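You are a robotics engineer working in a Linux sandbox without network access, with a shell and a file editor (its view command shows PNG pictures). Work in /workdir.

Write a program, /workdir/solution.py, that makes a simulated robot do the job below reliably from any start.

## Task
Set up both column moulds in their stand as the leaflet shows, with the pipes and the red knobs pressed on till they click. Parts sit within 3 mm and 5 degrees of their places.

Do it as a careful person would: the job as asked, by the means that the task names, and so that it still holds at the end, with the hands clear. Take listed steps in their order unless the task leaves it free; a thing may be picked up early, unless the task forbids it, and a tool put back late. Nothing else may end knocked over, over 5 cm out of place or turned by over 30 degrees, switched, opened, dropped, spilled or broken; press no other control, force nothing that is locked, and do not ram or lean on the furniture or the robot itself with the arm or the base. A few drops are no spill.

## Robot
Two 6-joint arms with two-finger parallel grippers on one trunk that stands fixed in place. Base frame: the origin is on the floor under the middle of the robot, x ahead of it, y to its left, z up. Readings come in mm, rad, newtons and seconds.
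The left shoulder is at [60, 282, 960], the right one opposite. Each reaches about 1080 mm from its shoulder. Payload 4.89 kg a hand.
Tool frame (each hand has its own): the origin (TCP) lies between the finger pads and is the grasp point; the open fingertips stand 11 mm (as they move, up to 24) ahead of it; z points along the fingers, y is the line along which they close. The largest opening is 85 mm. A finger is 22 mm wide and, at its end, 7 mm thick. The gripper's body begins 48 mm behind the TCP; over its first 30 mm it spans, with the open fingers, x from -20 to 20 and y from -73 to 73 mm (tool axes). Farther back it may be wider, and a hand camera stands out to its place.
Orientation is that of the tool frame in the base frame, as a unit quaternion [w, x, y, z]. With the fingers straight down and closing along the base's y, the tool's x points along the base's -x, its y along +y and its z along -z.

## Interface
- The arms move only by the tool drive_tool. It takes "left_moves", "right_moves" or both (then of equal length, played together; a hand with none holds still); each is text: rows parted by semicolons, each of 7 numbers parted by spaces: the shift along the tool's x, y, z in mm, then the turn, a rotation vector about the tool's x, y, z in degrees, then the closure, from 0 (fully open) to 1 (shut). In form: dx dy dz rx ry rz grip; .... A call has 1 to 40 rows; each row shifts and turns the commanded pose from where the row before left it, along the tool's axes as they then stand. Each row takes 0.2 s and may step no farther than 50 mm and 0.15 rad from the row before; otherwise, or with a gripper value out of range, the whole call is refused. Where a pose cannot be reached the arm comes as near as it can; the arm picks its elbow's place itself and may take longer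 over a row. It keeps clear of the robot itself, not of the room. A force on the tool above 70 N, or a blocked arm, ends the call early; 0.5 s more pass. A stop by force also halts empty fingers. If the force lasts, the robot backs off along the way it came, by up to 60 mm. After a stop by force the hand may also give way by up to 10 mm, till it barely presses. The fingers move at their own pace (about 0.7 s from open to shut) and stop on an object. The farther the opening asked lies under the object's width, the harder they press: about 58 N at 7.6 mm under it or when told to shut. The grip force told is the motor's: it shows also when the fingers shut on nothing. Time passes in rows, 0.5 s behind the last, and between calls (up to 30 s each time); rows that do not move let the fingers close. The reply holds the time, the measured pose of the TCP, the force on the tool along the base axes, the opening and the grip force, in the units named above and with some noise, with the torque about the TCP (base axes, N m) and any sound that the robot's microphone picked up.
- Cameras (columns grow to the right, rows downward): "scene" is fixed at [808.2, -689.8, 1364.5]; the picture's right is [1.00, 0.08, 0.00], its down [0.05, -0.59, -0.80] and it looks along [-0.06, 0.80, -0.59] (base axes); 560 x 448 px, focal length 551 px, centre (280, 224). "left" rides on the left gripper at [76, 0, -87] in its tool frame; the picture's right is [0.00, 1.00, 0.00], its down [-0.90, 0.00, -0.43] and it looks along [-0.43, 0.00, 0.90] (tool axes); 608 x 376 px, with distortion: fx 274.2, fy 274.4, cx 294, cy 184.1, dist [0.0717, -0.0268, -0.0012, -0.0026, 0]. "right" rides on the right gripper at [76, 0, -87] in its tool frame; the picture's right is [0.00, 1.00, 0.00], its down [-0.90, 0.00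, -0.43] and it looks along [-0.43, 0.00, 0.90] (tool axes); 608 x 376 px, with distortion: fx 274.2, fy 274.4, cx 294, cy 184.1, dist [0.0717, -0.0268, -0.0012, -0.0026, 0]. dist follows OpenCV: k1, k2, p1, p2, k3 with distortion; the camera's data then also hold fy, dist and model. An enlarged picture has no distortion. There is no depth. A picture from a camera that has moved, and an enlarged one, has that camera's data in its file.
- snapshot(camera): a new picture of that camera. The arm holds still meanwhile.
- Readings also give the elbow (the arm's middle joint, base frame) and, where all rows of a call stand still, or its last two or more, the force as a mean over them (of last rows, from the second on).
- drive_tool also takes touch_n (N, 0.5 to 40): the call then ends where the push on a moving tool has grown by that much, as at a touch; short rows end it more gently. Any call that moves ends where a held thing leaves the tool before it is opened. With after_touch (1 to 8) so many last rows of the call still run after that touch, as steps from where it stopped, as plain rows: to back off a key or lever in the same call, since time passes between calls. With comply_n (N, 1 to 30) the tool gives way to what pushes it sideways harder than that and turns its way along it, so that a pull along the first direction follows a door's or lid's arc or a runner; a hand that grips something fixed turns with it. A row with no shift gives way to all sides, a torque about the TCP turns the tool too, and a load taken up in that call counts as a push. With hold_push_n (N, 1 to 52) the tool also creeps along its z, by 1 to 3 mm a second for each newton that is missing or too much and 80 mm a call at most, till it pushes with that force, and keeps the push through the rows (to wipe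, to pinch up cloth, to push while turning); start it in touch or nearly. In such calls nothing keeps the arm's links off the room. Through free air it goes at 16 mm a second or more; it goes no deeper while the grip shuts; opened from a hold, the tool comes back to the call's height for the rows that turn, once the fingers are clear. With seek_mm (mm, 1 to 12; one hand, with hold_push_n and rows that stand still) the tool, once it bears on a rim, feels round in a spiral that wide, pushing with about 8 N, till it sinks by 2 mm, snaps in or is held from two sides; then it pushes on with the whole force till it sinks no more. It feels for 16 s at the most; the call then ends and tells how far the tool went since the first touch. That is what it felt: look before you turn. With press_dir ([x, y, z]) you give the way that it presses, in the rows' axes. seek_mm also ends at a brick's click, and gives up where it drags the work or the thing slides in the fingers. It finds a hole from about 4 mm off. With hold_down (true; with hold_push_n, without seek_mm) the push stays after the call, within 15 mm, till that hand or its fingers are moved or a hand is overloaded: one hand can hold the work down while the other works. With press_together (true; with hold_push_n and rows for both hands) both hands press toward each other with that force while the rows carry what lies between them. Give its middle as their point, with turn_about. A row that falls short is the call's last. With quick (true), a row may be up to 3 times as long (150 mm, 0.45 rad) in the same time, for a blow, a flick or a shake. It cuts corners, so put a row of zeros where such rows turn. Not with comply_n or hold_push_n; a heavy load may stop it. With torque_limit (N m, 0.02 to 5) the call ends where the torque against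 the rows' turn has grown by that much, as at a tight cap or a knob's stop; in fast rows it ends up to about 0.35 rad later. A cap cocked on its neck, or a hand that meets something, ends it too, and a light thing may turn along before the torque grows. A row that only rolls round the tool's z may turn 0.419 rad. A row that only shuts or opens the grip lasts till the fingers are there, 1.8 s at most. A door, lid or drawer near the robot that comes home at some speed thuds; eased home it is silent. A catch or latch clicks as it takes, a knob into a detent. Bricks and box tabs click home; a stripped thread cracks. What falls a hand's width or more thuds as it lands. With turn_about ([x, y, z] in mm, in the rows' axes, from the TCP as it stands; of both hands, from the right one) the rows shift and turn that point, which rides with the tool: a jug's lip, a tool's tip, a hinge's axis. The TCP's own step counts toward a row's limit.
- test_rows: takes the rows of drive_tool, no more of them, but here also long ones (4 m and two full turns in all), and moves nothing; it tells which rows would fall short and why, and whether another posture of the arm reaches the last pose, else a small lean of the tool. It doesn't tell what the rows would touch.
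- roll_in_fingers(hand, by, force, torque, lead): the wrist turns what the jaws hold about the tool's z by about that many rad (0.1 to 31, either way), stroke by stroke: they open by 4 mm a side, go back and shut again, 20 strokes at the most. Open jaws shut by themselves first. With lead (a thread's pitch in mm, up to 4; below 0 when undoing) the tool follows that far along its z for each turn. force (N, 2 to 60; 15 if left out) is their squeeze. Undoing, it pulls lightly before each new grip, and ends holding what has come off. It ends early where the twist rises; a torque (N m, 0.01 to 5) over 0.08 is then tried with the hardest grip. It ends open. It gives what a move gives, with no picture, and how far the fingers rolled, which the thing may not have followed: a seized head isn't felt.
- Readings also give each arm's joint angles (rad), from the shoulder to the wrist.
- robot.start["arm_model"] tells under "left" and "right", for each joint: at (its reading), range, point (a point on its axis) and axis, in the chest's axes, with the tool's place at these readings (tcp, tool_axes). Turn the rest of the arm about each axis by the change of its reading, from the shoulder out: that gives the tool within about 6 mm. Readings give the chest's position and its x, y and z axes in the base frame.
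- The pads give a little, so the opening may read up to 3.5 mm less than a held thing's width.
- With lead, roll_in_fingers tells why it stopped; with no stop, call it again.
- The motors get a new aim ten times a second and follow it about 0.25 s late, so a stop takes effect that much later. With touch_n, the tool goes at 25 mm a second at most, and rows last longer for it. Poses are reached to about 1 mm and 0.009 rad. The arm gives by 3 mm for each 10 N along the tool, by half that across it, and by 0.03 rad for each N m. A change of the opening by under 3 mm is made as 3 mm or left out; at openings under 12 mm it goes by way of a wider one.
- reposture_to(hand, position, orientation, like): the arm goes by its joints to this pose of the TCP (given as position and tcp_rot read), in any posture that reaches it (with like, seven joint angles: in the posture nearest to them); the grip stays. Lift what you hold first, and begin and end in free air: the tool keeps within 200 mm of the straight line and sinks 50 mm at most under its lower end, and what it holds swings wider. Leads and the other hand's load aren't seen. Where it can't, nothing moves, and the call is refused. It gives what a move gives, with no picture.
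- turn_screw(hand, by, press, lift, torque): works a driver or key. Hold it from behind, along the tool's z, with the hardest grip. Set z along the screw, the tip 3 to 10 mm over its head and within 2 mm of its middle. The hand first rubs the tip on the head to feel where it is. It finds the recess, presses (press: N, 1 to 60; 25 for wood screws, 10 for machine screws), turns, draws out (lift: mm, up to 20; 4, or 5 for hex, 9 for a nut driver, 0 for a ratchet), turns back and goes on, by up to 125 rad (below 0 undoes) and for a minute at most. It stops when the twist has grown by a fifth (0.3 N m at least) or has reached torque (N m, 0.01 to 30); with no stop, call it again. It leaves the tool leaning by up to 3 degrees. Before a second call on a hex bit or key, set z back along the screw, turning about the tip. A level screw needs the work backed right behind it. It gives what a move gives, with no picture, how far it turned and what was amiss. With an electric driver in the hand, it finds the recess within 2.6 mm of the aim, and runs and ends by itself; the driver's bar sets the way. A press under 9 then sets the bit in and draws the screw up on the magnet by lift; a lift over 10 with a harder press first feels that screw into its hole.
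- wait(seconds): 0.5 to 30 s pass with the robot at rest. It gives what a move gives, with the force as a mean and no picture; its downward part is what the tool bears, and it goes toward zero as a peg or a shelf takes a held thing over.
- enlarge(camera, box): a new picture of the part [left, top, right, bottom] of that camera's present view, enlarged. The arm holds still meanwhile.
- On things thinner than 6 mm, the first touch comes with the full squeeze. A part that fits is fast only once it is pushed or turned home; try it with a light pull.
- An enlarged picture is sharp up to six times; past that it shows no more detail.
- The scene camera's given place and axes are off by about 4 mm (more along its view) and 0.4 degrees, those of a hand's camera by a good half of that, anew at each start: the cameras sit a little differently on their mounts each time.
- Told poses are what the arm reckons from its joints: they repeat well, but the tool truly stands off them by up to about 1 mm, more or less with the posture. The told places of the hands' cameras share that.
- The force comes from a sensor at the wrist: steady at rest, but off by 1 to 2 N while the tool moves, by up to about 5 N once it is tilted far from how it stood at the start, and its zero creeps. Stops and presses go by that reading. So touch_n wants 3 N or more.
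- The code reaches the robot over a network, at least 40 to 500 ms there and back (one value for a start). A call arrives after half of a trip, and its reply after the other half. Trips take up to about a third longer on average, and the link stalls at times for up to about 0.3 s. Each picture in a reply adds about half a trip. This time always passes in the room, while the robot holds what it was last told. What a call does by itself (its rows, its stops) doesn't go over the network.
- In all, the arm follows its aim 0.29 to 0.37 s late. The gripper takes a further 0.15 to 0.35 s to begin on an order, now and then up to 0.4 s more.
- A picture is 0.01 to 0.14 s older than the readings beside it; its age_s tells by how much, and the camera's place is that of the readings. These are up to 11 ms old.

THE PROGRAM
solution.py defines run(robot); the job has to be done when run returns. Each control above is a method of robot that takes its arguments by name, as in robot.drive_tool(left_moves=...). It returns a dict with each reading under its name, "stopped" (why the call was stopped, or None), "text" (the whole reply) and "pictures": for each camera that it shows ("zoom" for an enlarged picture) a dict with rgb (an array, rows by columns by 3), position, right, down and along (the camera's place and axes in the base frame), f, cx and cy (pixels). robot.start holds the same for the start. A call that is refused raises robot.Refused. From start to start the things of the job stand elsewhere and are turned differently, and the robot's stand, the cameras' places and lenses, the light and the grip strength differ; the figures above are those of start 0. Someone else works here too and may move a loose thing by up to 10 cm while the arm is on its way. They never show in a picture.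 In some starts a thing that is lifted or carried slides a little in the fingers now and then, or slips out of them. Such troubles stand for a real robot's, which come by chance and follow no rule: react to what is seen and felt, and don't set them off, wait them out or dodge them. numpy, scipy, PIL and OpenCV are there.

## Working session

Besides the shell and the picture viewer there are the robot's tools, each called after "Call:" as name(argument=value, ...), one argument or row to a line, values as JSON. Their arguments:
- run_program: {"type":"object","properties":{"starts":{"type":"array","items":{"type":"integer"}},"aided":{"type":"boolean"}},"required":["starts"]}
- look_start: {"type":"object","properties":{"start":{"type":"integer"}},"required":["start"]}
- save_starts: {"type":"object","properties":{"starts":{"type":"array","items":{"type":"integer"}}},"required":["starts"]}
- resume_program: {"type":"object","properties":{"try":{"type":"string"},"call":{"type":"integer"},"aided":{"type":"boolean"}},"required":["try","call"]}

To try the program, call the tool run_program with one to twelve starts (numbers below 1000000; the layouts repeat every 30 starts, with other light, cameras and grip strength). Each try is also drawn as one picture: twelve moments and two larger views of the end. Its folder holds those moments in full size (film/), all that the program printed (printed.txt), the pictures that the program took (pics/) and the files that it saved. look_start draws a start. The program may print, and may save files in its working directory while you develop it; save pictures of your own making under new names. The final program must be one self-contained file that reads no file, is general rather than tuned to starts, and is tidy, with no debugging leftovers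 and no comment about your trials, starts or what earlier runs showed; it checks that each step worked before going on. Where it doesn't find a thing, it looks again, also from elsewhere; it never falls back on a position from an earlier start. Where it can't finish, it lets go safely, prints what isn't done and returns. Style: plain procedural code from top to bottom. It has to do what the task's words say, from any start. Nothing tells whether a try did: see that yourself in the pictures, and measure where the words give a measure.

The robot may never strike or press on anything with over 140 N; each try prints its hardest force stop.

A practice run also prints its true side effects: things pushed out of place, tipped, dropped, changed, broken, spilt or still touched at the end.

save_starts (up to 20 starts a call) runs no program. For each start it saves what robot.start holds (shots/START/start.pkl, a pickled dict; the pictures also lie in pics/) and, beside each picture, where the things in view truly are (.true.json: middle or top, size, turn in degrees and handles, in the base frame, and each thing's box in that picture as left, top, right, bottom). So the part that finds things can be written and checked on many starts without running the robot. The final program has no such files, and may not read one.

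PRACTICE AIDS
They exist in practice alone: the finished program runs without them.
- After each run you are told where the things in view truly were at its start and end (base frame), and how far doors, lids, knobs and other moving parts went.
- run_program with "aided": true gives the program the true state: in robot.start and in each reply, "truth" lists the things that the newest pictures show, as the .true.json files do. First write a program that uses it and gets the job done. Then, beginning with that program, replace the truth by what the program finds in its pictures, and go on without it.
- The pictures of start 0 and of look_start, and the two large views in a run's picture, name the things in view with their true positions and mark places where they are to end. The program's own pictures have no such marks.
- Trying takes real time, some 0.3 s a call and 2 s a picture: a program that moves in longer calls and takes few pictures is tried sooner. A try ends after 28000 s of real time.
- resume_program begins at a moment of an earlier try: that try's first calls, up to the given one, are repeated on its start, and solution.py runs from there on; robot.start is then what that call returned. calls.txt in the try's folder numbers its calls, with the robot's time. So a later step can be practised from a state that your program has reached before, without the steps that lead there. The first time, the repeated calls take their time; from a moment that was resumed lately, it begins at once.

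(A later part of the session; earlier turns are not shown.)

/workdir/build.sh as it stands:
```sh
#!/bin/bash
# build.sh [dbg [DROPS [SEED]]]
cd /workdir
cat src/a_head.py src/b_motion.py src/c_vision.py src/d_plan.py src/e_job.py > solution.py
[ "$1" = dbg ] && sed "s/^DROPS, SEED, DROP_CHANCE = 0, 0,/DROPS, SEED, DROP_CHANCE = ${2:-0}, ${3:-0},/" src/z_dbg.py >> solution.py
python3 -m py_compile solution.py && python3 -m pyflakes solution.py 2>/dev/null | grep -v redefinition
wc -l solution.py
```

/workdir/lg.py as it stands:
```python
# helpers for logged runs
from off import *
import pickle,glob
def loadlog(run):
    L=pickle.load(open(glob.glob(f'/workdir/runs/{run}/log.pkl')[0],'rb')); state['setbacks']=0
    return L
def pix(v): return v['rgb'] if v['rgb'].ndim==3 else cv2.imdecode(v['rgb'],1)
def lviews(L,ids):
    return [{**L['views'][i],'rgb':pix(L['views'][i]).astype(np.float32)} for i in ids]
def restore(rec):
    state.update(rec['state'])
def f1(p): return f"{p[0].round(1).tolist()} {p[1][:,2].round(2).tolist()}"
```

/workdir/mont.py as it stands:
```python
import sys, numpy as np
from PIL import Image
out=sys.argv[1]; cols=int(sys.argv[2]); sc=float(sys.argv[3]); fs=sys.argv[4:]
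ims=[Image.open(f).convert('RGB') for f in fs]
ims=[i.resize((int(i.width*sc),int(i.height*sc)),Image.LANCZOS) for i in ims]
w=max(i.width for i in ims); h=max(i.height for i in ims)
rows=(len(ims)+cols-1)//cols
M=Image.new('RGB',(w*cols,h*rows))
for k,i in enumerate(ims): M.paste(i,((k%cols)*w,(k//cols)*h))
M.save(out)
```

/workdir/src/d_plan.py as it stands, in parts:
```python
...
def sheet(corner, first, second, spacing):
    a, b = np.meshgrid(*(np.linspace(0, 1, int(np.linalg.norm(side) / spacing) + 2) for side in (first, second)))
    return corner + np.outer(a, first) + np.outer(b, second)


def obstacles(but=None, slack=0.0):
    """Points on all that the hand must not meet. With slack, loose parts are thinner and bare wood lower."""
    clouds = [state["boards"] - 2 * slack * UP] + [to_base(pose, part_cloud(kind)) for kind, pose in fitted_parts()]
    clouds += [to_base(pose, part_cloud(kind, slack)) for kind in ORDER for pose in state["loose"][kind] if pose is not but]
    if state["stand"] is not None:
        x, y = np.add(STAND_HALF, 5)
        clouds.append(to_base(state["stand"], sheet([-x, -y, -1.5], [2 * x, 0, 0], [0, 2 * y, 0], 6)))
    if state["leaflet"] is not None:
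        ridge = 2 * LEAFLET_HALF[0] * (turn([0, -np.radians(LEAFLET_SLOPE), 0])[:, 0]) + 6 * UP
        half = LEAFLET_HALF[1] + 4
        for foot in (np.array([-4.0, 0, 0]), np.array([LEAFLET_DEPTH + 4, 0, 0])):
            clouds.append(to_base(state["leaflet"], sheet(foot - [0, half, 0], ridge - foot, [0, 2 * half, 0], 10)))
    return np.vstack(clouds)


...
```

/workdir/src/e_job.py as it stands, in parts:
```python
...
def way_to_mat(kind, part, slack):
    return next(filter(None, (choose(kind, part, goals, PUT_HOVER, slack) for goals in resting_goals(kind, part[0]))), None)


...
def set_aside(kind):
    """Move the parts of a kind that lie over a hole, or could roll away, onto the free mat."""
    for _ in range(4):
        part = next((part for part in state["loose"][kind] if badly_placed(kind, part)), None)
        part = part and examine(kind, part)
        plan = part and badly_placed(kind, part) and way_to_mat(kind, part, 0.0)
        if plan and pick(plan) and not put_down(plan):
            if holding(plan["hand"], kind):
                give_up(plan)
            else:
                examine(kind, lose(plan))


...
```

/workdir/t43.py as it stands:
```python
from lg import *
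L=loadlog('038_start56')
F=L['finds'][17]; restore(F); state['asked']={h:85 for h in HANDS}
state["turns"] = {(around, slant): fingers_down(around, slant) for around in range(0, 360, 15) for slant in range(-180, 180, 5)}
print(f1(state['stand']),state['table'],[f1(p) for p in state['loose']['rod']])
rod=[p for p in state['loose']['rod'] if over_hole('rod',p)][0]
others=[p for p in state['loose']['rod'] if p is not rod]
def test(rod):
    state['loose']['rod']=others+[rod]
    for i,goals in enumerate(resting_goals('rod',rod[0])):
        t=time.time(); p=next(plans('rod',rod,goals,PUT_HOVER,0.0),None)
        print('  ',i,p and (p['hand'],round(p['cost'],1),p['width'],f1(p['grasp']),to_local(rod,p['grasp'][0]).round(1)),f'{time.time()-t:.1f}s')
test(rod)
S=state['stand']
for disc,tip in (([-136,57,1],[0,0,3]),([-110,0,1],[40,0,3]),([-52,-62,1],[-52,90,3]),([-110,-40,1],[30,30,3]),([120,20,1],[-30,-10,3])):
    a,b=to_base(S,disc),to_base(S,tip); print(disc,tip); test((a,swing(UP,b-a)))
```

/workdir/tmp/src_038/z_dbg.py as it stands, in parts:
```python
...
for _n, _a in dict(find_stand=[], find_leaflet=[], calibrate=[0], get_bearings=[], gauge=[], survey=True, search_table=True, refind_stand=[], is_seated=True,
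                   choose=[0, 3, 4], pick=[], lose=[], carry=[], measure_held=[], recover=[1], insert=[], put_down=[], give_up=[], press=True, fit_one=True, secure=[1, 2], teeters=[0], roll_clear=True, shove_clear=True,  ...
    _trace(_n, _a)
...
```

```bash
cd /workdir; sed -i "s/F=L\['finds'\]\[17\]; restore(F);/F=[F for F in L['finds'] if 'mat' in F['state']][0]; restore(F);/" t43.py; sed -i "s/^test(rod)/rod=(np.array([478.8,-30.5,760.8]),swing(UP,np.array([-0.01,1,0.02]))); test(rod)/" t43.py; python3 t43.py; sed -n 226,275p runs/038_start56/trace.txt | cut -c1-260
```

```text
[483.1, 119.6, 759.2] [0.0, 0.0, 1.0] 740.0 ['[473.8, -199.6, 751.7] [-0.0, 0.01, 1.0]', '[478.2, -28.2, 764.7] [-0.02, 1.0, 0.04]']
   0 None 2.6s
   1 ('right', np.float64(24.0), 24.0, '[477.7, 79.1, 784.1] [-0.0, 0.02, -1.0]', array([  0.2, -21.1, 110. ])) 1.5s
[-136, 57, 1] [0, 0, 3]
   0 None 2.5s
   1 ('left', np.float64(38.7), 24.0, '[482.7, -13.3, 777.2] [-0.21, 0.52, -0.83]', array([  3.9, -17. ,  14.9])) 2.3s
[-110, 0, 1] [40, 0, 3]
   0 None 2.4s
   1 None 2.4s
[-52, -62, 1] [-52, 90, 3]
   0 ('left', np.float64(11.4), 24.0, '[422.9, 41.3, 772.6] [0.46, 0.17, -0.87]', array([  9.8,   3.7, 146.1])) 0.1s
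   1 ('left', np.float64(19.7), 24.0, '[430.2, 44.1, 781.0] [-0.09, -0.04, -0.99]', array([ 17.8,   6.7, 138.3])) 4.4s
[-110, -40, 1] [30, 30, 3]
   0 None 2.3s
   1 None 2.1s
[120, 20, 1] [-30, -10, 3]
   0 None 2.2s
   1 None 2.2s
783  choose(rod,160.00,0.00) -> None [3s]
783  choose(rod,46.00,0.00) -> None [4s]
      NOROUTE left <[474.5,-9.9,780.9] z[-0.01,0.21,-0.98]> <[660.7,-228.0,826.8] z[-0.04,0.04,-1.0]>
801  choose(rod,46.00,0.00) -> plan(right rod c29.2 w24.0 g<[474.5,-9.9,780.9] z[-0.01,0.21,-0.98]> held<[24.6,0.0,15.8] z[-0.98,0.0,0.17]> put<[571.7,-204.2,780.8] z[0.05,0.01,-1.0]>) [3s]
      #90 pick rod [v177] at [472.5,-29.2,760.2] d[-3.3,1.4,0.0] a0.1 sup 0.51 merit 0.91
816  pick() -> True [0s]
823   carry() -> True [0s]
      #91 measure_held rod [v178] at [546.1,-208.4,810.6] d[-2.6,2.3,1.3] a0.3 sup 0.64 merit 1.01
      #92 measure_held rod [v178] at [546.3,-208.4,810.3] d[-2.4,2.4,8.6] a0.4 sup 0.64 merit 1.01
      #93 measure_held rod [v178] at [550.3,-206.2,801.4] d[1.5,3.4,5.1] a2.3 sup 0.54 merit 0.77
      #94 measure_held rod [v178] at [548.8,-207.7,787.8] d[-0.1,2.7,0.4] a1.5 sup 0.40 merit 0.23
      #95 measure_held rod [v178] at [547.4,-208.0,773.4] d[-0.9,2.4,-1.5] a1.8 sup 0.35 merit 0.00
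      #96 measure_held rod [v178] at [546.7,-208.0,765.2] d[-1.5,2.3,-0.2] a3.0 sup 0.37 merit 0.00
823   measure_held() -> True [0s]
      drive right {'touch_n': 4} at [571.0,-204.6,776.9] off [-0.6,-0.4,6.7] F[0.2, 0.7, 0.2] op 5.9 stopped in row 36 (right hand): the force on the tool change
834  put_down() -> True [0s]
834 fit_one(rod,1) -> None [17s]
844  survey(rod,[620.2,-188.5,752.6],0) -> [<[545.7,-206.7,758.7] z[0.96,0.26,-0.13]>] [1s]
844  choose(rod,160.00,0.00) -> None [1s]
844  choose(rod,46.00,0.00) -> plan(right rod c19.8 w24.0 g<[585.0,-196.3,767.9] z[-0.76,-0.2,-0.61]> held<[17.7,0.0,37.8] z[-0.71,-0.0,-0.71]> put<[415.4,-313.3,781.2] z[-0.61,-0.35,-0.71]>) [0s]
      #97 pick rod [v183] at [542.7,-208.0,759.0] d[-3.1,-1.2,0.3] a0.0 sup 0.51 merit 0.83
859  pick() -> True [0s]
867   carry() -> True [0s]
      #98 measure_held rod [v184] at [406.1,-320.4,791.8] d[3.1,0.4,3.2] a0.6 sup 0.66 merit 1.02
      #99 measure_held rod [v184] at [395.7,-324.0,785.2] d[-2.1,-0.0,4.3] a4.7 sup 0.41 merit 0.24
      #100 measure_held rod [v184] at [406.4,-317.4,772.1] d[0.4,1.7,-0.5] a2.4 sup 0.40 merit 0.00
      #101 measure_held rod [v184] at [399.5,-321.2,767.2] d[-0.7,0.9,2.6] a2.5 sup 0.39 merit 0.00
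      #102 measure_held rod [v184] at [403.5,-318.9,756.9] d[0.2,1.6,0.4] a0.6 sup 0.47 merit 0.00
      #103 measure_held rod [v184] at [404.5,-318.3,748.9] d[0.7,2.0,0.3] a0.8 sup 0.48 merit 0.00
867   measure_held() -> True [0s]
      drive right {'touch_n': 4} at [411.5,-315.7,776.4] off [-1.3,-1.6,8.0] F[0.6, -0.3, -0.4] op 5.9 stopped in row 38 (right hand): the force on the tool change
880  put_down() -> True [0s]
880 fit_one(rod,1) -> None [5s]
890  survey(rod,[402.7,-321.8,817.6],0) -> [<[401.9,-319.1,741.3] z[0.0,0.0,1.0]>] [2s]
890  choose(rod,160.00,0.00) -> plan(right rod c1.9 w24.0 g<[402.0,-318.5,893.4] z[-0.0,-0.0,-1.0]> held<[0.0,0.0,152.1] z[-0.0,0.0,-1.0]> put<[463.1,170.2,902.7] z[0.0,-0.0,-1.0]>) [0s]
      #104 pick rod [v189] at [400.0,-319.7,741.2] d[-2.4,-0.9,-0.1] a0.3 sup 0.64 merit 0.83
905  pick() -> True [0s]
912   carry() -> True [0s]
      #105 measure_held rod [v192] at [460.5,172.8,910.7] d[-1.6,2.8,1.0] a0.6 sup 0.75 merit 1.01
      #106 measure_held rod [v192] at [460.7,172.9,910.1] d[-1.4,3.0,8.5] a0.6 sup 0.74 merit 1.01
      #107 measure_held rod [v192] at [462.7,174.9,895.9] d[-0.1,4.2,2.3] a0.2 sup 0.62 merit 0.82
      #108 measure_held rod [v192] at [464.1,176.3,888.0] d[-0.2,4.0,2.3] a1.8 sup 0.60 merit 0.73
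      #109 measure_held rod [v192] at [465.9,178.0,877.1] d[0.6,4.7,-0.6] a2.9 sup 0.58 merit 0.64
      #110 measure_held rod [v192] at [460.8,167.9,870.8] d[-2.3,-0.2,1.1] a1.8 sup 0.51 merit 0.40
912   measure_held() -> True [0s]
      #111 track_stand stand [v190,v191] at [481.5,121.4,758.7] d[-0.0,-0.2,0.0] a0.0 sup 0.71 merit 0.00
      #112 track_part pipe [v191] at [463.0,169.9,750.9] d[-0.6,-0.3,0.0] a0.3 sup 0.77 merit 0.89
      drive right {'touch_n': 4} at [464.6,168.0,905.1] off [0.3,0.9,6.4] F[1.0, 0.1, 0.1] op 5.9 stopped in row 38 (right hand): the force on the tool change
938  insert() -> True [0s]
      #113 track_stand stand [v193,v195] at [482.0,121.5,758.7] d[0.5,0.1,0.0] a0.0 sup 0.71 merit 0.00
```

```bash
cd /workdir; python3 - <<'E'
p='src/d_plan.py'; s=open(p).read()
s=s.replace("sheet([-x, -y, -1.5], [2 * x","sheet([-x, -y, -1.5 - slack / 2], [2 * x")
open(p,'w').write(s)
p='src/e_job.py'; s=open(p).read()
s=s.replace("and way_to_mat(kind, part, 0.0)\n","and (way_to_mat(kind, part, 0.0) or way_to_mat(kind, part, 5.0))\n")
open(p,'w').write(s)
E
sed -i "s/PUT_HOVER,0.0),None)/PUT_HOVER,5.0),None)/" t43.py; python3 t43.py; sed -i 's/teeters=\[0\]/teeters=[0], feel_top=[], set_aside=True/' src/z_dbg.py; ./build.sh dbg
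```

```text
[483.1, 119.6, 759.2] [0.0, 0.0, 1.0] 740.0 ['[473.8, -199.6, 751.7] [-0.0, 0.01, 1.0]', '[478.2, -28.2, 764.7] [-0.02, 1.0, 0.04]']
   0 None 2.3s
   1 ('right', np.float64(19.6), 24.0, '[478.0, 50.8, 782.5] [0.0, -0.07, -1.0]', array([  0.2, -20. ,  81.8])) 1.2s
[-136, 57, 1] [0, 0, 3]
   0 None 2.1s
   1 ('right', np.float64(22.6), 24.0, '[481.7, 83.7, 782.7] [-0.0, -0.07, -1.0]', array([ -0.8, -21. , 111.8])) 1.1s
[-110, 0, 1] [40, 0, 3]
   0 None 2.1s
   1 ('left', np.float64(22.9), 24.0, '[482.5, 121.0, 782.7] [0.03, -0.07, -1.0]', array([  7.4, -19.7, 111.8])) 1.2s
[-52, -62, 1] [-52, 90, 3]
   0 ('left', np.float64(11.4), 24.0, '[422.9, 41.3, 772.6] [0.46, 0.17, -0.87]', array([  9.8,   3.7, 146.1])) 0.1s
   1 ('left', np.float64(19.7), 24.0, '[430.2, 44.1, 781.0] [-0.09, -0.04, -0.99]', array([ 17.8,   6.7, 138.3])) 3.9s
[-110, -40, 1] [30, 30, 3]
   0 None 2.1s
   1 ('left', np.float64(23.0), 24.0, '[477.4, 106.5, 782.6] [0.05, -0.05, -1.0]', array([ 15.4, -14.3, 111.8])) 1.3s
[120, 20, 1] [-30, -10, 3]
   0 None 2.3s
   1 ('left', np.float64(21.4), 24.0, '[481.1, 130.2, 782.7] [-0.04, 0.06, -1.0]', array([-11.1,  17.8, 111.8])) 1.0s
1952 solution.py
```

Call:
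run_program(
  starts=[26,56,86,116],
  aided=true,
)

```text
start 26: the program ran to its end; ended at 1061 s after 600 calls; force stops 0; side effects: none; picture: runs/039_start26/film.png
truly, at the start (base frame, mm): column stand middle [483.0, 120.0, 750.0], turned -70.0 degrees; end cup middle [305.0, 436.0, 761.0], turned -84.0 degrees; pull rod middle [477.0, 48.0, 765.0], turned 179.0 degrees; guide lid middle [373.0, -116.0, 758.0], turned -145.0 degrees; end cup middle [370.0, 303.0, 761.0], turned -173.0 degrees; pull rod middle [475.0, -202.0, 826.0], turned -93.0 degrees; guide lid middle [477.0, -125.0, 758.0], turned -178.0 degrees; column pipe middle [279.0, 294.0, 774.0], turned 154.0 degrees; pull knob middle [286.0, 8.0, 751.0], turned -106.0 degrees; column pipe middle [522.0, 364.0, 765.0], turned 19.0 degrees; pull knob middle [302.0, -193.0, 760.0], turned 87.0 degrees; column mould leaflet middle [693.0, 155.0, 873.0], turned -88.0 degrees; face cloth middle [561.0, -457.0, 760.0], its own corners [[580.0, -384.0, 745.0], [505.0, -446.0, 743.0], [539.0, -601.0, 743.0], [657.0, -396.0, 745.0]], 35% lying open; rod board middle [393.0, -146.0, 744.0], turned -93.0 degrees; pipe board middle [362.0, 390.0, 744.0], turned -84.0 degrees
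truly, at the end (base frame, mm): column stand middle [483.0, 120.0, 750.0], turned -70.0 degrees; end cup middle [465.0, 168.0, 760.0], turned -110.0 degrees; pull rod middle [464.0, 167.0, 829.0], turned 63.0 degrees; guide lid middle [503.0, 72.0, 864.0], turned -165.0 degrees; end cup middle [502.0, 72.0, 760.0], turned 176.0 degrees; pull rod middle [503.0, 73.0, 829.0], turned -91.0 degrees; guide lid middle [465.0, 168.0, 864.0], turned 153.0 degrees; column pipe middle [502.0, 72.0, 807.0], turned -50.0 degrees; pull knob middle [464.0, 167.0, 906.0], turned -178.0 degrees; column pipe middle [465.0, 168.0, 807.0], turned 47.0 degrees; pull knob middle [503.0, 73.0, 906.0], turned 69.0 degrees; face cloth middle [561.0, -457.0, 760.0], its own corners [[580.0, -384.0, 745.0], [505.0, -446.0, 743.0], [539.0, -601.0, 743.0], [657.0, -396.0, 745.0]], 35% lying open; pipe board middle [362.0, 390.0, 744.0], turned -84.0 degrees
cpu 106s rss 353 Both moulds are set up. | put_down!

start 56: the program ran to its end; ended at 1039 s after 632 calls; force stops 0; side effects: none; picture: runs/039_start56/film.png
truly, at the start (base frame, mm): column stand middle [483.0, 120.0, 750.0], turned -70.0 degrees; pull rod middle [477.0, 48.0, 765.0], turned 179.0 degrees; guide lid middle [373.0, -116.0, 758.0], turned -145.0 degrees; end cup middle [370.0, 303.0, 761.0], turned -173.0 degrees; pull rod middle [475.0, -202.0, 826.0], turned -93.0 degrees; guide lid middle [477.0, -125.0, 758.0], turned -178.0 degrees; column pipe middle [279.0, 294.0, 774.0], turned 154.0 degrees; pull knob middle [286.0, 8.0, 751.0], turned -106.0 degrees; column pipe middle [522.0, 364.0, 765.0], turned 19.0 degrees; pull knob middle [302.0, -193.0, 760.0], turned 87.0 degrees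; column mould leaflet middle [693.0, 155.0, 873.0], turned -88.0 degrees; rod board middle [393.0, -146.0, 744.0], turned -93.0 degrees; face cloth middle [561.0, -457.0, 760.0], its own corners [[580.0, -384.0, 745.0], [505.0, -446.0, 743.0], [539.0, -601.0, 743.0], [657.0, -396.0, 745.0]], 35% lying open; pipe board middle [362.0, 390.0, 744.0], turned -84.0 degrees
truly, at the end (base frame, mm): column stand middle [483.0, 120.0, 750.0], turned -70.0 degrees; end cup middle [466.0, 169.0, 760.0], turned -110.0 degrees; pull rod middle [467.0, 169.0, 829.0], turned -78.0 degrees; guide lid middle [502.0, 72.0, 864.0], turned -164.0 degrees; end cup middle [502.0, 72.0, 760.0], turned -178.0 degrees; pull rod middle [503.0, 73.0, 829.0], turned -98.0 degrees; guide lid middle [466.0, 169.0, 864.0], turned -164.0 degrees; column pipe middle [502.0, 72.0, 807.0], turned -50.0 degrees; pull knob middle [467.0, 169.0, 906.0], turned -147.0 degrees; column pipe middle [466.0, 169.0, 807.0], turned 48.0 degrees; pull knob middle [503.0, 73.0, 906.0], turned 80.0 degrees; face cloth middle [561.0, -457.0, 760.0], its own corners [[580.0, -384.0, 745.0], [505.0, -446.0, 743.0], [539.0, -601.0, 743.0], [657.0, -396.0, 745.0]], 35% lying open; pipe board middle [362.0, 390.0, 744.0], turned -84.0 degrees
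cpu 115s rss 351 Both moulds are set up. | pick! put_down!

start 86: the program ran to its end; ended at 1068 s after 741 calls; force stops 0; side effects: none; picture: runs/039_start86/film.png
truly, at the start (base frame, mm): column stand middle [483.0, 120.0, 750.0], turned -70.0 degrees; end cup middle [305.0, 436.0, 761.0], turned -84.0 degrees; pull rod middle [477.0, 48.0, 765.0], turned 179.0 degrees; guide lid middle [373.0, -116.0, 758.0], turned -145.0 degrees; end cup middle [370.0, 303.0, 761.0], turned -173.0 degrees; pull rod middle [475.0, -202.0, 826.0], turned -93.0 degrees; guide lid middle [477.0, -125.0, 758.0], turned -178.0 degrees; column pipe middle [279.0, 294.0, 774.0], turned 154.0 degrees; pull knob middle [286.0, 8.0, 751.0], turned -106.0 degrees; column pipe middle [522.0, 364.0, 765.0], turned 19.0 degrees; pull knob middle [302.0, -193.0, 760.0], turned 87.0 degrees; column mould leaflet middle [693.0, 155.0, 873.0], turned -88.0 degrees; face cloth middle [561.0, -457.0, 760.0], its own corners [[580.0, -384.0, 745.0], [505.0, -446.0, 743.0], [539.0, -601.0, 743.0], [657.0, -396.0, 745.0]], 35% lying open; pipe board middle [362.0, 390.0, 744.0], turned -84.0 degrees; rod board middle [393.0, -146.0, 744.0], turned -93.0 degrees
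truly, at the end (base frame, mm): column stand middle [483.0, 120.0, 750.0], turned -70.0 degrees; end cup middle [466.0, 169.0, 760.0], turned -100.0 degrees; pull rod middle [466.0, 169.0, 829.0], turned -47.0 degrees; guide lid middle [502.0, 72.0, 864.0], turned -161.0 degrees; end cup middle [502.0, 72.0, 760.0], turned -179.0 degrees; pull rod middle [503.0, 72.0, 829.0], turned -86.0 degrees; guide lid middle [466.0, 169.0, 864.0], turned -177.0 degrees; column pipe middle [502.0, 72.0, 807.0], turned -58.0 degrees; pull knob middle [466.0, 169.0, 906.0], turned -158.0 degrees; column pipe middle [466.0, 169.0, 807.0], turned 46.0 degrees; pull knob middle [503.0, 72.0, 906.0], turned 76.0 degrees; face cloth middle [561.0, -457.0, 760.0], its own corners [[580.0, -384.0, 745.0], [505.0, -446.0, 743.0], [539.0, -601.0, 743.0], [657.0, -396.0, 745.0]], 35% lying open; pipe board middle [362.0, 390.0, 744.0], turned -84.0 degrees
cpu 147s rss 356 Both moulds are set up. | carry! lose! pick! put_down!

start 116: the program ran to its end; ended at 992 s after 644 calls; force stops 0; side effects: none; picture: runs/039_start116/film.png
truly, at the start (base frame, mm): column stand middle [483.0, 120.0, 750.0], turned -70.0 degrees; end cup middle [305.0, 436.0, 761.0], turned -84.0 degrees; pull rod middle [477.0, 48.0, 765.0], turned 179.0 degrees; guide lid middle [373.0, -116.0, 758.0], turned -145.0 degrees; end cup middle [370.0, 303.0, 761.0], turned -173.0 degrees; pull rod middle [475.0, -202.0, 826.0], turned -93.0 degrees; guide lid middle [477.0, -125.0, 758.0], turned -178.0 degrees; column pipe middle [279.0, 294.0, 774.0], turned 154.0 degrees; pull knob middle [286.0, 8.0, 751.0], turned -106.0 degrees; column pipe middle [522.0, 364.0, 765.0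], turned 19.0 degrees; pull knob middle [302.0, -193.0, 760.0], turned 87.0 degrees; column mould leaflet middle [693.0, 155.0, 873.0], turned -88.0 degrees; pipe board middle [362.0, 390.0, 744.0], turned -84.0 degrees; rod board middle [393.0, -146.0, 744.0], turned -93.0 degrees; face cloth middle [561.0, -457.0, 760.0], its own corners [[580.0, -384.0, 745.0], [505.0, -446.0, 743.0], [539.0, -601.0, 743.0], [657.0, -396.0, 745.0]], 35% lying open
truly, at the end (base frame, mm): column stand middle [483.0, 120.0, 750.0], turned -70.0 degrees; end cup middle [466.0, 170.0, 760.0], turned -107.0 degrees; pull rod middle [467.0, 170.0, 829.0], turned 55.0 degrees; guide lid middle [502.0, 72.0, 864.0], turned -167.0 degrees; end cup middle [502.0, 72.0, 760.0], turned 169.0 degrees; guide lid middle [466.0, 169.0, 864.0], turned -177.0 degrees; column pipe middle [502.0, 72.0, 807.0], turned -58.0 degrees; pull knob middle [467.0, 170.0, 906.0], turned 149.0 degrees; column pipe middle [466.0, 170.0, 807.0], turned 45.0 degrees; pull knob middle [503.0, 72.0, 906.0], turned 89.0 degrees; face cloth middle [561.0, -457.0, 760.0], its own corners [[580.0, -384.0, 745.0], [505.0, -446.0, 743.0], [539.0, -601.0, 743.0], [657.0, -396.0, 745.0]], 35% lying open; pipe board middle [362.0, 390.0, 744.0], turned -84.0 degrees
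cpu 123s rss 356 Both moulds are set up. | carry! insert! lose! measure_held! put_down!
```

```bash
cd /workdir; for s in 26 56 86 116; do echo "== $s"; grep -nE "feel_top|touch\(|set_aside|calibrate|slipped|-> False|STOP|NOREACH|NOROUTE|search_table|give_up" runs/039_start$s/trace.txt | grep -v teeters | cut -c1-170 | head -34; done
```

```text
== 26
4:80    touch([422.5,186.4,759.1]) -> left [0s]
6:91    touch([546.9,51.0,759.1]) -> left [0s]
7:92   feel_top() -> 759.95 [0s]
8:116   calibrate(right) -> True [0s]
9:142   calibrate(left) -> True [0s]
36:210 set_aside(pipe) -> None [1s]
76:262 set_aside(rod) -> None [9s]
77:262 set_aside(lid) -> None [0s]
78:262 set_aside(knob) -> None [0s]
128:440    touch([501.8,71.3,861.5]) -> left [0s]
154:522    touch([464.9,167.7,861.5]) -> left [0s]
273:912    touch([503.8,72.9,916.3]) -> right [0s]
309:1040    touch([464.8,169.6,916.3]) -> left [0s]
== 56
4:72    touch([420.3,186.9,759.2]) -> left [0s]
6:83    touch([545.7,52.4,759.2]) -> left [0s]
7:84   feel_top() -> 759.85 [0s]
9:108   calibrate(right) -> True [0s]
10:131   calibrate(left) -> True [0s]
37:195 set_aside(pipe) -> None [1s]
77:250 set_aside(rod) -> None [9s]
78:250 set_aside(lid) -> None [0s]
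79:250 set_aside(knob) -> None [0s]
129:413    touch([502.4,72.3,861.6]) -> left [0s]
155:484    touch([464.2,169.9,861.6]) -> left [0s]
190:605  pick() -> False [0s]
282:904    touch([501.7,73.3,916.4]) -> right [0s]
318:1022    touch([466.1,170.6,916.4]) -> left [0s]
== 86
4:65    touch([420.5,187.5,758.1]) -> left [0s]
6:75    touch([545.0,52.3,758.1]) -> left [0s]
7:76   feel_top() -> 760.45 [0s]
8:96   calibrate(right) -> True [0s]
9:118   calibrate(left) -> True [0s]
21:162   carry() -> False [0s]
22:162  put_down() -> False [0s]
23:A pipe slipped out of the left hand.
47:209 set_aside(pipe) -> None [5s]
54:245   carry() -> False [0s]
55:245  put_down() -> False [0s]
56:A rod slipped out of the right hand.
77:317 set_aside(rod) -> None [29s]
78:317 set_aside(lid) -> None [0s]
79:317 set_aside(knob) -> None [0s]
129:470    touch([501.3,71.3,862.2]) -> left [0s]
155:536    touch([464.0,168.9,862.0]) -> left [0s]
190:648  pick() -> False [0s]
252:828  pick() -> False [0s]
288:938    touch([502.2,73.8,916.9]) -> right [0s]
304:985   carry() -> False [0s]
305:985  put_down() -> False [0s]
306:A knob slipped out of the left hand.
325:1048    touch([466.7,171.2,916.9]) -> left [0s]
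== 116
4:70    touch([424.5,185.1,754.2]) -> left [0s]
6:79    touch([549.6,50.4,754.2]) -> left [0s]
7:81   feel_top() -> 759.85 [0s]
8:101   calibrate(right) -> True [0s]
9:124   calibrate(left) -> True [0s]
36:185 set_aside(pipe) -> None [1s]
73:227   measure_held() -> False [1s]
76:238 set_aside(rod) -> None [10s]
77:238 set_aside(lid) -> None [0s]
78:238 set_aside(knob) -> None [0s]
89:277  insert() -> False [0s]
90:A cup slipped out of the left hand.
134:394    touch([501.9,71.0,861.4]) -> left [0s]
160:465    touch([465.3,168.6,861.6]) -> left [0s]
253:742   carry() -> False [0s]
254:742  insert() -> False [0s]
255:A lid slipped out of the right hand.
293:859    touch([503.8,73.0,916.5]) -> right [0s]
329:974    touch([466.3,170.8,916.5]) -> left [0s]
```

View /workdir/runs/039_start26/film.png

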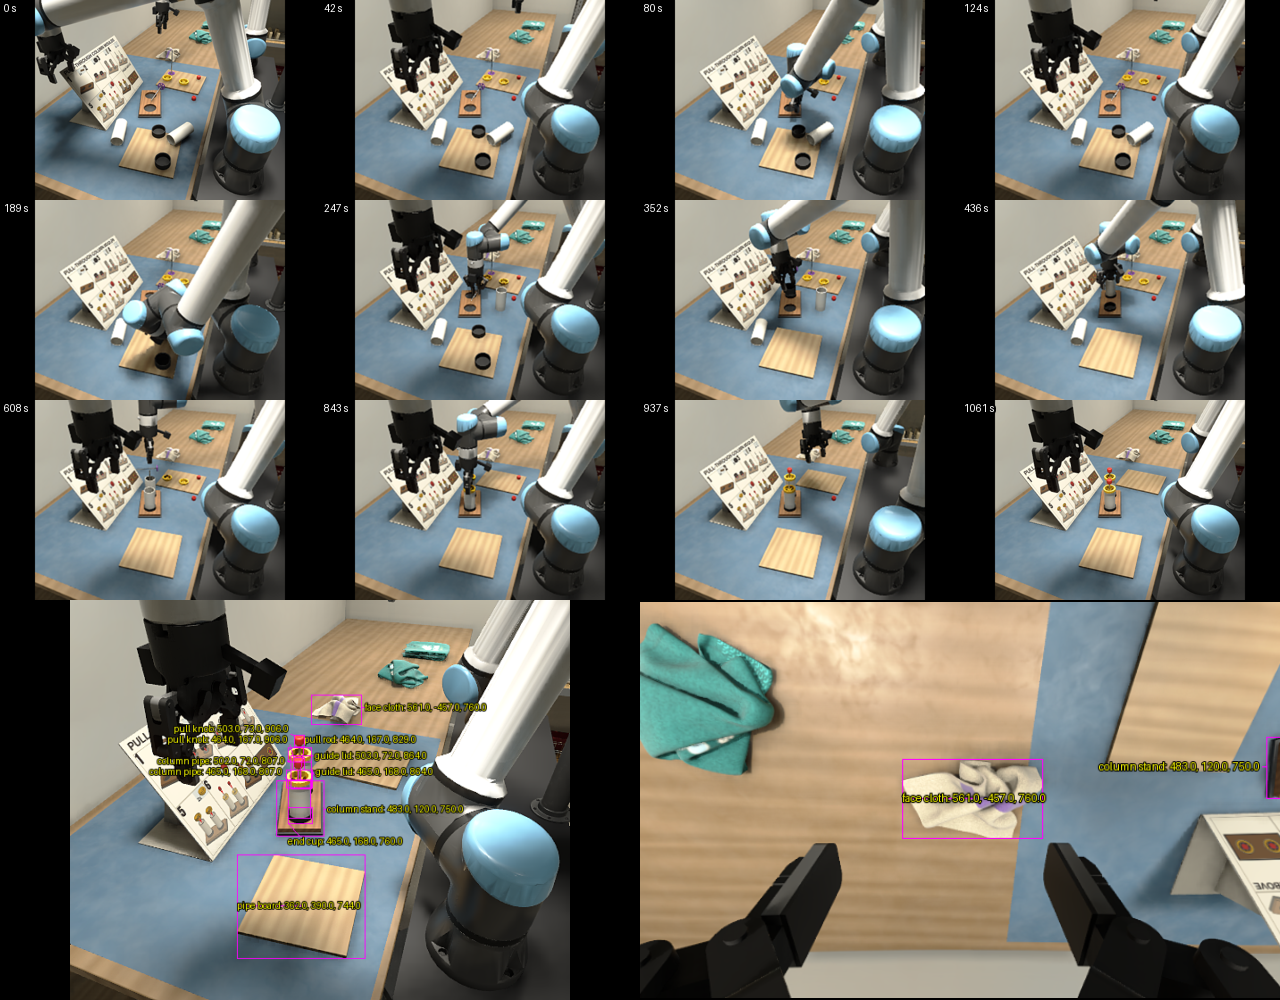

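```bash
cd /workdir; ./build.sh; cp solution.py tmp/clean_040.py; grep -nE "truth|pickle|open\(|LOG|_dbg" solution.py | head; awk 'length>135' solution.py | wc -l; ls -d runs/*_start* | sed 's/.*_start//' | sort -n | uniq | tr '\n' ' '; df -h /workdir | tail -1
```

```text
1774 solution.py
1
0 1 2 3 4 5 6 7 8 9 10 11 12 13 14 15 16 17 18 19 20 21 22 23 24 25 26 27 30 31 33 35 36 37 38 40 41 42 43 47 49 56 60 62 66 70 71 73 74 75 76 78 79 86 90 91 93 94 95 97 98 99 100 102 103 104 105 106 116 120 122 130 131 132 133 134 135 136 137 150 152 153 154 156 159 168 169 182 186 190 /dev/vda        252G  5.9G   76G   8% /
```

Call:
run_program(
  starts=[28,29,210,211,212,213,214,215],
)

```text
start 28: the program ran to its end; ended at 943 s after 522 calls; force stops 0; side effects: none; picture: runs/040_start28/film.png
truly, at the start (base frame, mm): column stand middle [579.0, 59.0, 750.0], turned -100.0 degrees; end cup middle [444.0, 391.0, 761.0], turned -94.0 degrees; pull rod middle [383.0, -182.0, 826.0], turned 59.0 degrees; guide lid middle [478.0, -119.0, 758.0], turned 121.0 degrees; end cup middle [425.0, 259.0, 761.0], turned 148.0 degrees; pull rod middle [574.0, -248.0, 826.0], turned -94.0 degrees; guide lid middle [465.0, -245.0, 758.0], turned 91.0 degrees; column pipe middle [568.0, 419.0, 774.0], turned 143.0 degrees; pull knob middle [543.0, -191.0, 760.0], turned 17.0 degrees; column pipe middle [572.0, 236.0, 774.0], turned -78.0 degrees; pull knob middle [402.0, -236.0, 760.0], turned 86.0 degrees; face cloth middle [661.0, -507.0, 760.0], its own corners [[680.0, -434.0, 745.0], [605.0, -496.0, 743.0], [639.0, -651.0, 743.0], [757.0, -446.0, 745.0]], 35% lying open; column mould leaflet middle [799.0, -30.0, 873.0], turned -91.0 degrees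; pipe board middle [492.0, 336.0, 744.0], turned -94.0 degrees; rod board middle [493.0, -190.0, 744.0], turned -94.0 degrees
truly, at the end (base frame, mm): column stand middle [579.0, 59.0, 750.0], turned -100.0 degrees; end cup middle [589.0, 110.0, 760.0], turned -113.0 degrees; pull rod middle [588.0, 109.0, 829.0], turned 47.0 degrees; guide lid middle [570.0, 7.0, 864.0], turned 99.0 degrees; end cup middle [570.0, 7.0, 760.0], turned 145.0 degrees; pull rod middle [571.0, 7.0, 829.0], turned -79.0 degrees; guide lid middle [588.0, 109.0, 864.0], turned 100.0 degrees; column pipe middle [570.0, 7.0, 807.0], turned 139.0 degrees; pull knob middle [571.0, 7.0, 906.0], turned 25.0 degrees; column pipe middle [589.0, 110.0, 807.0], turned 135.0 degrees; pull knob middle [588.0, 109.0, 906.0], turned 85.0 degrees; pipe board middle [492.0, 336.0, 744.0], turned -94.0 degrees; face cloth middle [661.0, -507.0, 760.0], its own corners [[680.0, -434.0, 745.0], [605.0, -496.0, 743.0], [639.0, -651.0, 743.0], [757.0, -446.0, 745.0]], 35% lying open
Both moulds are set up.

start 29: the program ran to its end; ended at 978 s after 582 calls; force stops 0; side effects: none; picture: runs/040_start29/film.png
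truly, at the start (base frame, mm): column stand middle [435.0, 79.0, 750.0], turned 160.0 degrees; end cup middle [339.0, 378.0, 761.0], turned -89.0 degrees; pull rod middle [472.0, 29.0, 763.0], turned -180.0 degrees; guide lid middle [360.0, -107.0, 758.0], turned -153.0 degrees; end cup middle [330.0, 282.0, 761.0], turned 55.0 degrees; pull rod middle [470.0, -228.0, 826.0], turned -90.0 degrees; guide lid middle [365.0, -255.0, 758.0], turned 178.0 degrees; column pipe middle [442.0, 417.0, 774.0], turned -55.0 degrees; pull knob middle [268.0, -129.0, 760.0], turned -47.0 degrees; column pipe middle [440.0, 239.0, 774.0], turned -38.0 degrees; pull knob middle [297.0, -227.0, 760.0], turned 90.0 degrees; column mould leaflet middle [702.0, 64.0, 873.0], turned -81.0 degrees; pipe board middle [392.0, 327.0, 744.0], turned -89.0 degrees; face cloth middle [561.0, -507.0, 760.0], its own corners [[581.0, -433.0, 745.0], [505.0, -496.0, 743.0], [539.0, -650.0, 743.0], [658.0, -446.0, 745.0]], 35% lying open; rod board middle [385.0, -176.0, 744.0], turned -90.0 degrees
truly, at the end (base frame, mm): column stand middle [435.0, 79.0, 750.0], turned 160.0 degrees; end cup middle [386.0, 97.0, 760.0], turned -98.0 degrees; pull rod middle [386.0, 98.0, 829.0], turned 139.0 degrees; guide lid middle [386.0, 98.0, 864.0], turned -150.0 degrees; end cup middle [484.0, 62.0, 760.0], turned 57.0 degrees; pull rod middle [485.0, 63.0, 829.0], turned -92.0 degrees; guide lid middle [484.0, 63.0, 864.0], turned 176.0 degrees; column pipe middle [484.0, 62.0, 807.0], turned -178.0 degrees; pull knob middle [386.0, 98.0, 906.0], turned -54.0 degrees; column pipe middle [386.0, 97.0, 807.0], turned 112.0 degrees; pull knob middle [485.0, 63.0, 906.0], turned 83.0 degrees;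 face cloth middle [561.0, -507.0, 760.0], its own corners [[581.0, -433.0, 745.0], [505.0, -496.0, 743.0], [539.0, -650.0, 743.0], [658.0, -446.0, 745.0]], 35% lying open; pipe board middle [392.0, 327.0, 744.0], turned -89.0 degrees
A rod slipped out of the right hand.
Both moulds are set up.

start 210: the program ran to its end; ended at 882 s after 534 calls; force stops 0; side effects: none; picture: runs/040_start210/film.png
truly, at the start (base frame, mm): column stand middle [763.0, 99.0, 750.0], turned 98.0 degrees; end cup middle [460.0, 215.0, 761.0], turned -41.0 degrees; pull rod middle [952.0, -22.0, 826.0], turned 161.0 degrees; guide lid middle [826.0, -89.0, 758.0], turned -48.0 degrees; end cup middle [514.0, 143.0, 761.0], turned 138.0 degrees; pull rod middle [1002.0, -118.0, 826.0], turned -45.0 degrees; guide lid middle [787.0, -196.0, 758.0], turned 45.0 degrees; column pipe middle [646.0, 248.0, 774.0], turned -5.0 degrees; pull knob middle [913.0, -80.0, 760.0], turned 70.0 degrees; column pipe middle [575.0, 203.0, 774.0], turned 13.0 degrees; pull knob middle [880.0, -240.0, 760.0], turned 135.0 degrees; pipe board middle [534.0, 220.0, 744.0], turned -41.0 degrees
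truly, at the end (base frame, mm): column stand middle [763.0, 99.0, 750.0], turned 98.0 degrees; end cup middle [771.0, 47.0, 760.0], turned -34.0 degrees; pull rod middle [771.0, 47.0, 829.0], turned 171.0 degrees; guide lid middle [758.0, 151.0, 864.0], turned 164.0 degrees; end cup middle [757.0, 151.0, 760.0], turned 150.0 degrees; pull rod middle [758.0, 151.0, 829.0], turned -40.0 degrees; guide lid middle [771.0, 47.0, 864.0], turned 65.0 degrees; column pipe middle [771.0, 47.0, 807.0], turned 176.0 degrees; pull knob middle [758.0, 151.0, 906.0], turned 86.0 degrees; column pipe middle [757.0, 151.0, 807.0], turned 148.0 degrees; pull knob middle [771.0, 47.0, 906.0], turned 146.0 degrees
Both moulds are set up.

start 211: the program ran to its end; ended at 869 s after 591 calls; force stops 0; side effects: none; picture: runs/040_start211/film.png
truly, at the start (base frame, mm): column stand middle [493.0, 41.0, 750.0], turned -3.0 degrees; end cup middle [384.0, 407.0, 761.0], turned -98.0 degrees; pull rod middle [429.0, -259.0, 826.0], turned 44.0 degrees; guide lid middle [317.0, -84.0, 749.0], turned -10.0 degrees; end cup middle [443.0, 257.0, 761.0], turned 73.0 degrees; pull rod middle [528.0, -228.0, 826.0], turned -77.0 degrees; guide lid middle [439.0, -182.0, 758.0], turned 17.0 degrees; column pipe middle [505.0, 410.0, 774.0], turned 170.0 degrees; pull knob middle [547.0, -168.0, 760.0], turned 78.0 degrees; column pipe middle [672.0, 210.0, 765.0], turned 172.0 degrees; pull knob middle [360.0, -268.0, 760.0], turned 103.0 degrees; column mould leaflet middle [758.0, -28.0, 873.0], turned -97.0 degrees; face cloth middle [611.0, -507.0, 760.0], its own corners [[630.0, -434.0, 745.0], [555.0, -496.0, 743.0], [589.0, -651.0, 743.0], [707.0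, -446.0, 745.0]], 35% lying open; pipe board middle [428.0, 348.0, 744.0], turned -98.0 degrees; rod board middle [434.0, -197.0, 744.0], turned -77.0 degrees
truly, at the end (base frame, mm): column stand middle [493.0, 41.0, 750.0], turned -3.0 degrees; end cup middle [545.0, 38.0, 760.0], turned -125.0 degrees; pull rod middle [547.0, 38.0, 829.0], turned 57.0 degrees; guide lid middle [546.0, 39.0, 864.0], turned -36.0 degrees; end cup middle [442.0, 44.0, 760.0], turned 43.0 degrees; pull rod middle [443.0, 44.0, 829.0], turned -54.0 degrees; guide lid middle [442.0, 44.0, 864.0], turned 30.0 degrees; column pipe middle [545.0, 38.0, 807.0], turned 138.0 degrees; pull knob middle [443.0, 44.0, 906.0], turned 97.0 degrees; column pipe middle [442.0, 44.0, 807.0], turned 137.0 degrees; pull knob middle [547.0, 38.0, 906.0], turned 92.0 degrees; face cloth middle [611.0, -507.0, 760.0], its own corners [[630.0, -434.0, 745.0], [555.0, -496.0, 743.0], [589.0, -651.0, 743.0], [707.0, -446.0, 745.0]], 35% lying open; pipe board middle [428.0, 348.0, 744.0], turned -98.0 degrees
A cup slipped out of the left hand.
Both moulds are set up.

start 212: the program ran to its end; ended at 846 s after 565 calls; force stops 0; side effects: none; picture: runs/040_start212/film.png
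truly, at the start (base frame, mm): column stand middle [625.0, 48.0, 750.0], turned -2.0 degrees; end cup middle [550.0, 410.0, 761.0], turned -70.0 degrees; pull rod middle [644.0, -102.0, 826.0], turned 166.0 degrees; guide lid middle [565.0, -135.0, 758.0], turned -92.0 degrees; end cup middle [572.0, 327.0, 761.0], turned -58.0 degrees; pull rod middle [652.0, -242.0, 826.0], turned -92.0 degrees; guide lid middle [463.0, -118.0, 758.0], turned -151.0 degrees; column pipe middle [698.0, 431.0, 774.0], turned 176.0 degrees; pull knob middle [633.0, -342.0, 751.0], turned -113.0 degrees; column pipe middle [644.0, 378.0, 774.0], turned 17.0 degrees; pull knob middle [479.0, -236.0, 760.0], turned 88.0 degrees; pipe board middle [617.0, 379.0, 744.0], turned -70.0 degrees; rod board middle [568.0, -187.0, 744.0], turned -92.0 degrees; face cloth middle [761.0, -507.0, 760.0], its own corners [[781.0, -433.0, 745.0], [705.0, -496.0, 743.0], [739.0, -650.0, 743.0], [858.0, -446.0, 745.0]], 35% lying open; column mould leaflet middle [910.0, 70.0, 873.0], turned -93.0 degrees
truly, at the end (base frame, mm): column stand middle [625.0, 48.0, 750.0], turned -2.0 degrees; end cup middle [678.0, 47.0, 760.0], turned -91.0 degrees; pull rod middle [574.0, 52.0, 829.0], turned 173.0 degrees; guide lid middle [574.0, 51.0, 864.0], turned -113.0 degrees; end cup middle [574.0, 51.0, 760.0], turned -83.0 degrees; guide lid middle [678.0, 47.0, 864.0], turned -165.0 degrees; column pipe middle [678.0, 47.0, 807.0], turned -154.0 degrees; pull knob middle [574.0, 52.0, 906.0], turned -33.0 degrees; column pipe middle [574.0, 51.0, 807.0], turned 128.0 degrees; pull knob middle [679.0, 47.0, 906.0], turned 101.0 degrees
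Both moulds are set up.

start 213: the program ran to its end; ended at 906 s after 575 calls; force stops 0; side effects: none; picture: runs/040_start213/film.png
truly, at the start (base frame, mm): column stand middle [509.0, 32.0, 750.0], turned 7.0 degrees; end cup middle [382.0, 397.0, 761.0], turned -82.0 degrees; pull rod middle [525.0, -131.0, 826.0], turned -168.0 degrees; guide lid middle [349.0, -89.0, 755.0], turned 174.0 degrees; end cup middle [372.0, 251.0, 761.0], turned 12.0 degrees; pull rod middle [533.0, -257.0, 826.0], turned -92.0 degrees; guide lid middle [436.0, -222.0, 758.0], turned 12.0 degrees; column pipe middle [510.0, 436.0, 774.0], turned -7.0 degrees; pull knob middle [414.0, -123.0, 760.0], turned -133.0 degrees; column pipe middle [470.0, 332.0, 774.0], turned -97.0 degrees; pull knob middle [360.0, -251.0, 760.0], turned 88.0 degrees; pipe board middle [441.0, 353.0, 744.0], turned -82.0 degrees; column mould leaflet middle [758.0, -25.0, 873.0], turned -94.0 degrees; face cloth middle [611.0, -507.0, 760.0], its own corners [[631.0, -433.0, 745.0], [555.0, -496.0, 743.0], [589.0, -650.0, 743.0], [708.0, -446.0, 745.0]], 35% lying open; rod board middle [450.0, -202.0, 744.0], turned -92.0 degrees
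truly, at the end (base frame, mm): column stand middle [509.0, 32.0, 750.0], turned 7.0 degrees; end cup middle [458.0, 25.0, 760.0], turned -109.0 degrees; pull rod middle [459.0, 25.0, 829.0], turned 111.0 degrees; guide lid middle [459.0, 25.0, 864.0], turned 109.0 degrees; end cup middle [561.0, 38.0, 760.0], turned 9.0 degrees; guide lid middle [562.0, 38.0, 864.0], turned 18.0 degrees; column pipe middle [561.0, 38.0, 807.0], turned 161.0 degrees; pull knob middle [459.0, 25.0, 906.0], turned -137.0 degrees; column pipe middle [458.0, 25.0, 807.0], turned 160.0 degrees; face cloth middle [611.0, -507.0, 760.0], its own corners [[631.0, -433.0, 745.0], [555.0, -496.0, 743.0], [589.0, -650.0, 743.0], [708.0, -446.0, 745.0]], 35% lying open; pipe board middle [441.0, 353.0, 744.0], turned -82.0 degrees
A rod slipped out of the right hand.
Both moulds are set up.

start 214: the program ran to its end; ended at 900 s after 527 calls; force stops 0; side effects: none; picture: runs/040_start214/film.png
truly, at the start (base frame, mm): column stand middle [443.0, 14.0, 750.0], turned -13.0 degrees; end cup middle [326.0, 336.0, 761.0], turned -86.0 degrees; pull rod middle [466.0, -189.0, 826.0], turned 76.0 degrees; guide lid middle [260.0, -349.0, 755.0], turned 5.0 degrees; end cup middle [286.0, 257.0, 761.0], turned -86.0 degrees; pull rod middle [479.0, -310.0, 826.0], turned -85.0 degrees; guide lid middle [383.0, -328.0, 758.0], turned -27.0 degrees; column pipe middle [413.0, 381.0, 774.0], turned 78.0 degrees; pull knob middle [370.0, -168.0, 760.0], turned 92.0 degrees; column pipe middle [420.0, 304.0, 774.0], turned 69.0 degrees; pull knob middle [306.0, -324.0, 760.0], turned 95.0 degrees; face cloth middle [561.0, -557.0, 760.0], its own corners [[581.0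, -483.0, 745.0], [505.0, -546.0, 743.0], [539.0, -700.0, 743.0], [658.0, -496.0, 745.0]], 35% lying open; column mould leaflet middle [718.0, 90.0, 873.0], turned -88.0 degrees; rod board middle [390.0, -265.0, 744.0], turned -85.0 degrees; pipe board middle [381.0, 288.0, 744.0], turned -86.0 degrees
truly, at the end (base frame, mm): column stand middle [444.0, 14.0, 750.0], turned -13.0 degrees; end cup middle [394.0, 26.0, 760.0], turned -96.0 degrees; pull rod middle [395.0, 26.0, 829.0], turned 88.0 degrees; guide lid middle [394.0, 25.0, 864.0], turned 45.0 degrees; end cup middle [495.0, 2.0, 760.0], turned -25.0 degrees; pull rod middle [496.0, 2.0, 829.0], turned -74.0 degrees; guide lid middle [496.0, 2.0, 864.0], turned -19.0 degrees; column pipe middle [495.0, 2.0, 807.0], turned 160.0 degrees; pull knob middle [395.0, 26.0, 906.0], turned 92.0 degrees; column pipe middle [394.0, 26.0, 807.0], turned 29.0 degrees; pull knob middle [496.0, 2.0, 906.0], turned 102.0 degrees; face cloth middle [561.0, -557.0, 760.0], its own corners [[581.0, -483.0, 745.0], [505.0, -546.0, 743.0], [539.0, -700.0, 743.0], [658.0, -496.0, 745.0]], 35% lying open
Both moulds are set up.

start 215: the program ran to its end; ended at 728 s after 491 calls; force stops 0; side effects: none; picture: runs/040_start215/film.png
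truly, at the start (base frame, mm): column stand middle [453.0, -20.0, 750.0], turned 172.0 degrees; end cup middle [330.0, 322.0, 761.0], turned -92.0 degrees; pull rod middle [472.0, -183.0, 826.0], turned -101.0 degrees; guide lid middle [400.0, -233.0, 758.0], turned 84.0 degrees; end cup middle [308.0, 233.0, 761.0], turned 0.0 degrees; pull rod middle [458.0, -326.0, 826.0], turned -107.0 degrees; guide lid middle [369.0, -325.0, 758.0], turned 148.0 degrees; column pipe middle [411.0, 297.0, 774.0], turned -54.0 degrees; pull knob middle [321.0, -201.0, 760.0], turned -158.0 degrees; column pipe middle [416.0, 209.0, 774.0], turned 134.0 degrees; pull knob middle [293.0, -276.0, 760.0], turned 73.0 degrees; column mould leaflet middle [723.0, 19.0, 873.0], turned -89.0 degrees; rod board middle [392.0, -252.0, 744.0], turned -107.0 degrees; face cloth middle [561.0, -557.0, 760.0], its own corners [[580.0, -484.0, 745.0], [505.0, -546.0, 743.0], [539.0, -701.0, 743.0], [657.0, -496.0, 745.0]], 35% lying open; pipe board middle [380.0, 268.0, 744.0], turned -92.0 degrees
truly, at the end (base frame, mm): column stand middle [453.0, -20.0, 750.0], turned 172.0 degrees; end cup middle [402.0, -13.0, 760.0], turned -121.0 degrees; pull rod middle [403.0, -13.0, 829.0], turned -98.0 degrees; guide lid middle [403.0, -13.0, 864.0], turned 80.0 degrees; end cup middle [505.0, -27.0, 760.0], turned -7.0 degrees; pull rod middle [506.0, -26.0, 829.0], turned -85.0 degrees; guide lid middle [506.0, -26.0, 864.0], turned 164.0 degrees; column pipe middle [505.0, -27.0, 807.0], turned 115.0 degrees; pull knob middle [403.0, -13.0, 906.0], turned -166.0 degrees; column pipe middle [402.0, -13.0, 807.0], turned 56.0 degrees; pull knob middle [506.0, -26.0, 906.0], turned 71.0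 degrees; face cloth middle [561.0, -557.0, 760.0], its own corners [[580.0, -484.0, 745.0], [505.0, -546.0, 743.0], [539.0, -701.0, 743.0], [657.0, -496.0, 745.0]], 35% lying open
Both moulds are set up.
```

```bash
cd /workdir; for s in 213 212; do ls runs/040_start$s/pics/*.png | tail -4; done; python3 mont.py tmp/a.png 2 0.8 $(ls runs/040_start213/pics/*zoom*.png | tail -2) $(ls runs/040_start212/pics/*zoom*.png | tail -2); grep -c . runs/040_start213/calls.txt; tail -5 runs/040_start213/calls.txt | cut -c1-200
```

```text
runs/040_start213/pics/619_zoom.png
runs/040_start213/pics/620_zoom.png
runs/040_start213/pics/623_zoom.png
runs/040_start213/pics/624_zoom.png
runs/040_start212/pics/607_zoom.png
runs/040_start212/pics/608_zoom.png
runs/040_start212/pics/611_zoom.png
runs/040_start212/pics/612_zoom.png
575
571 901.6 s drive_tool
572 901.7 s enlarge
573 901.8 s enlarge
574 902.0 s test_rows
575 906.4 s drive_tool
```

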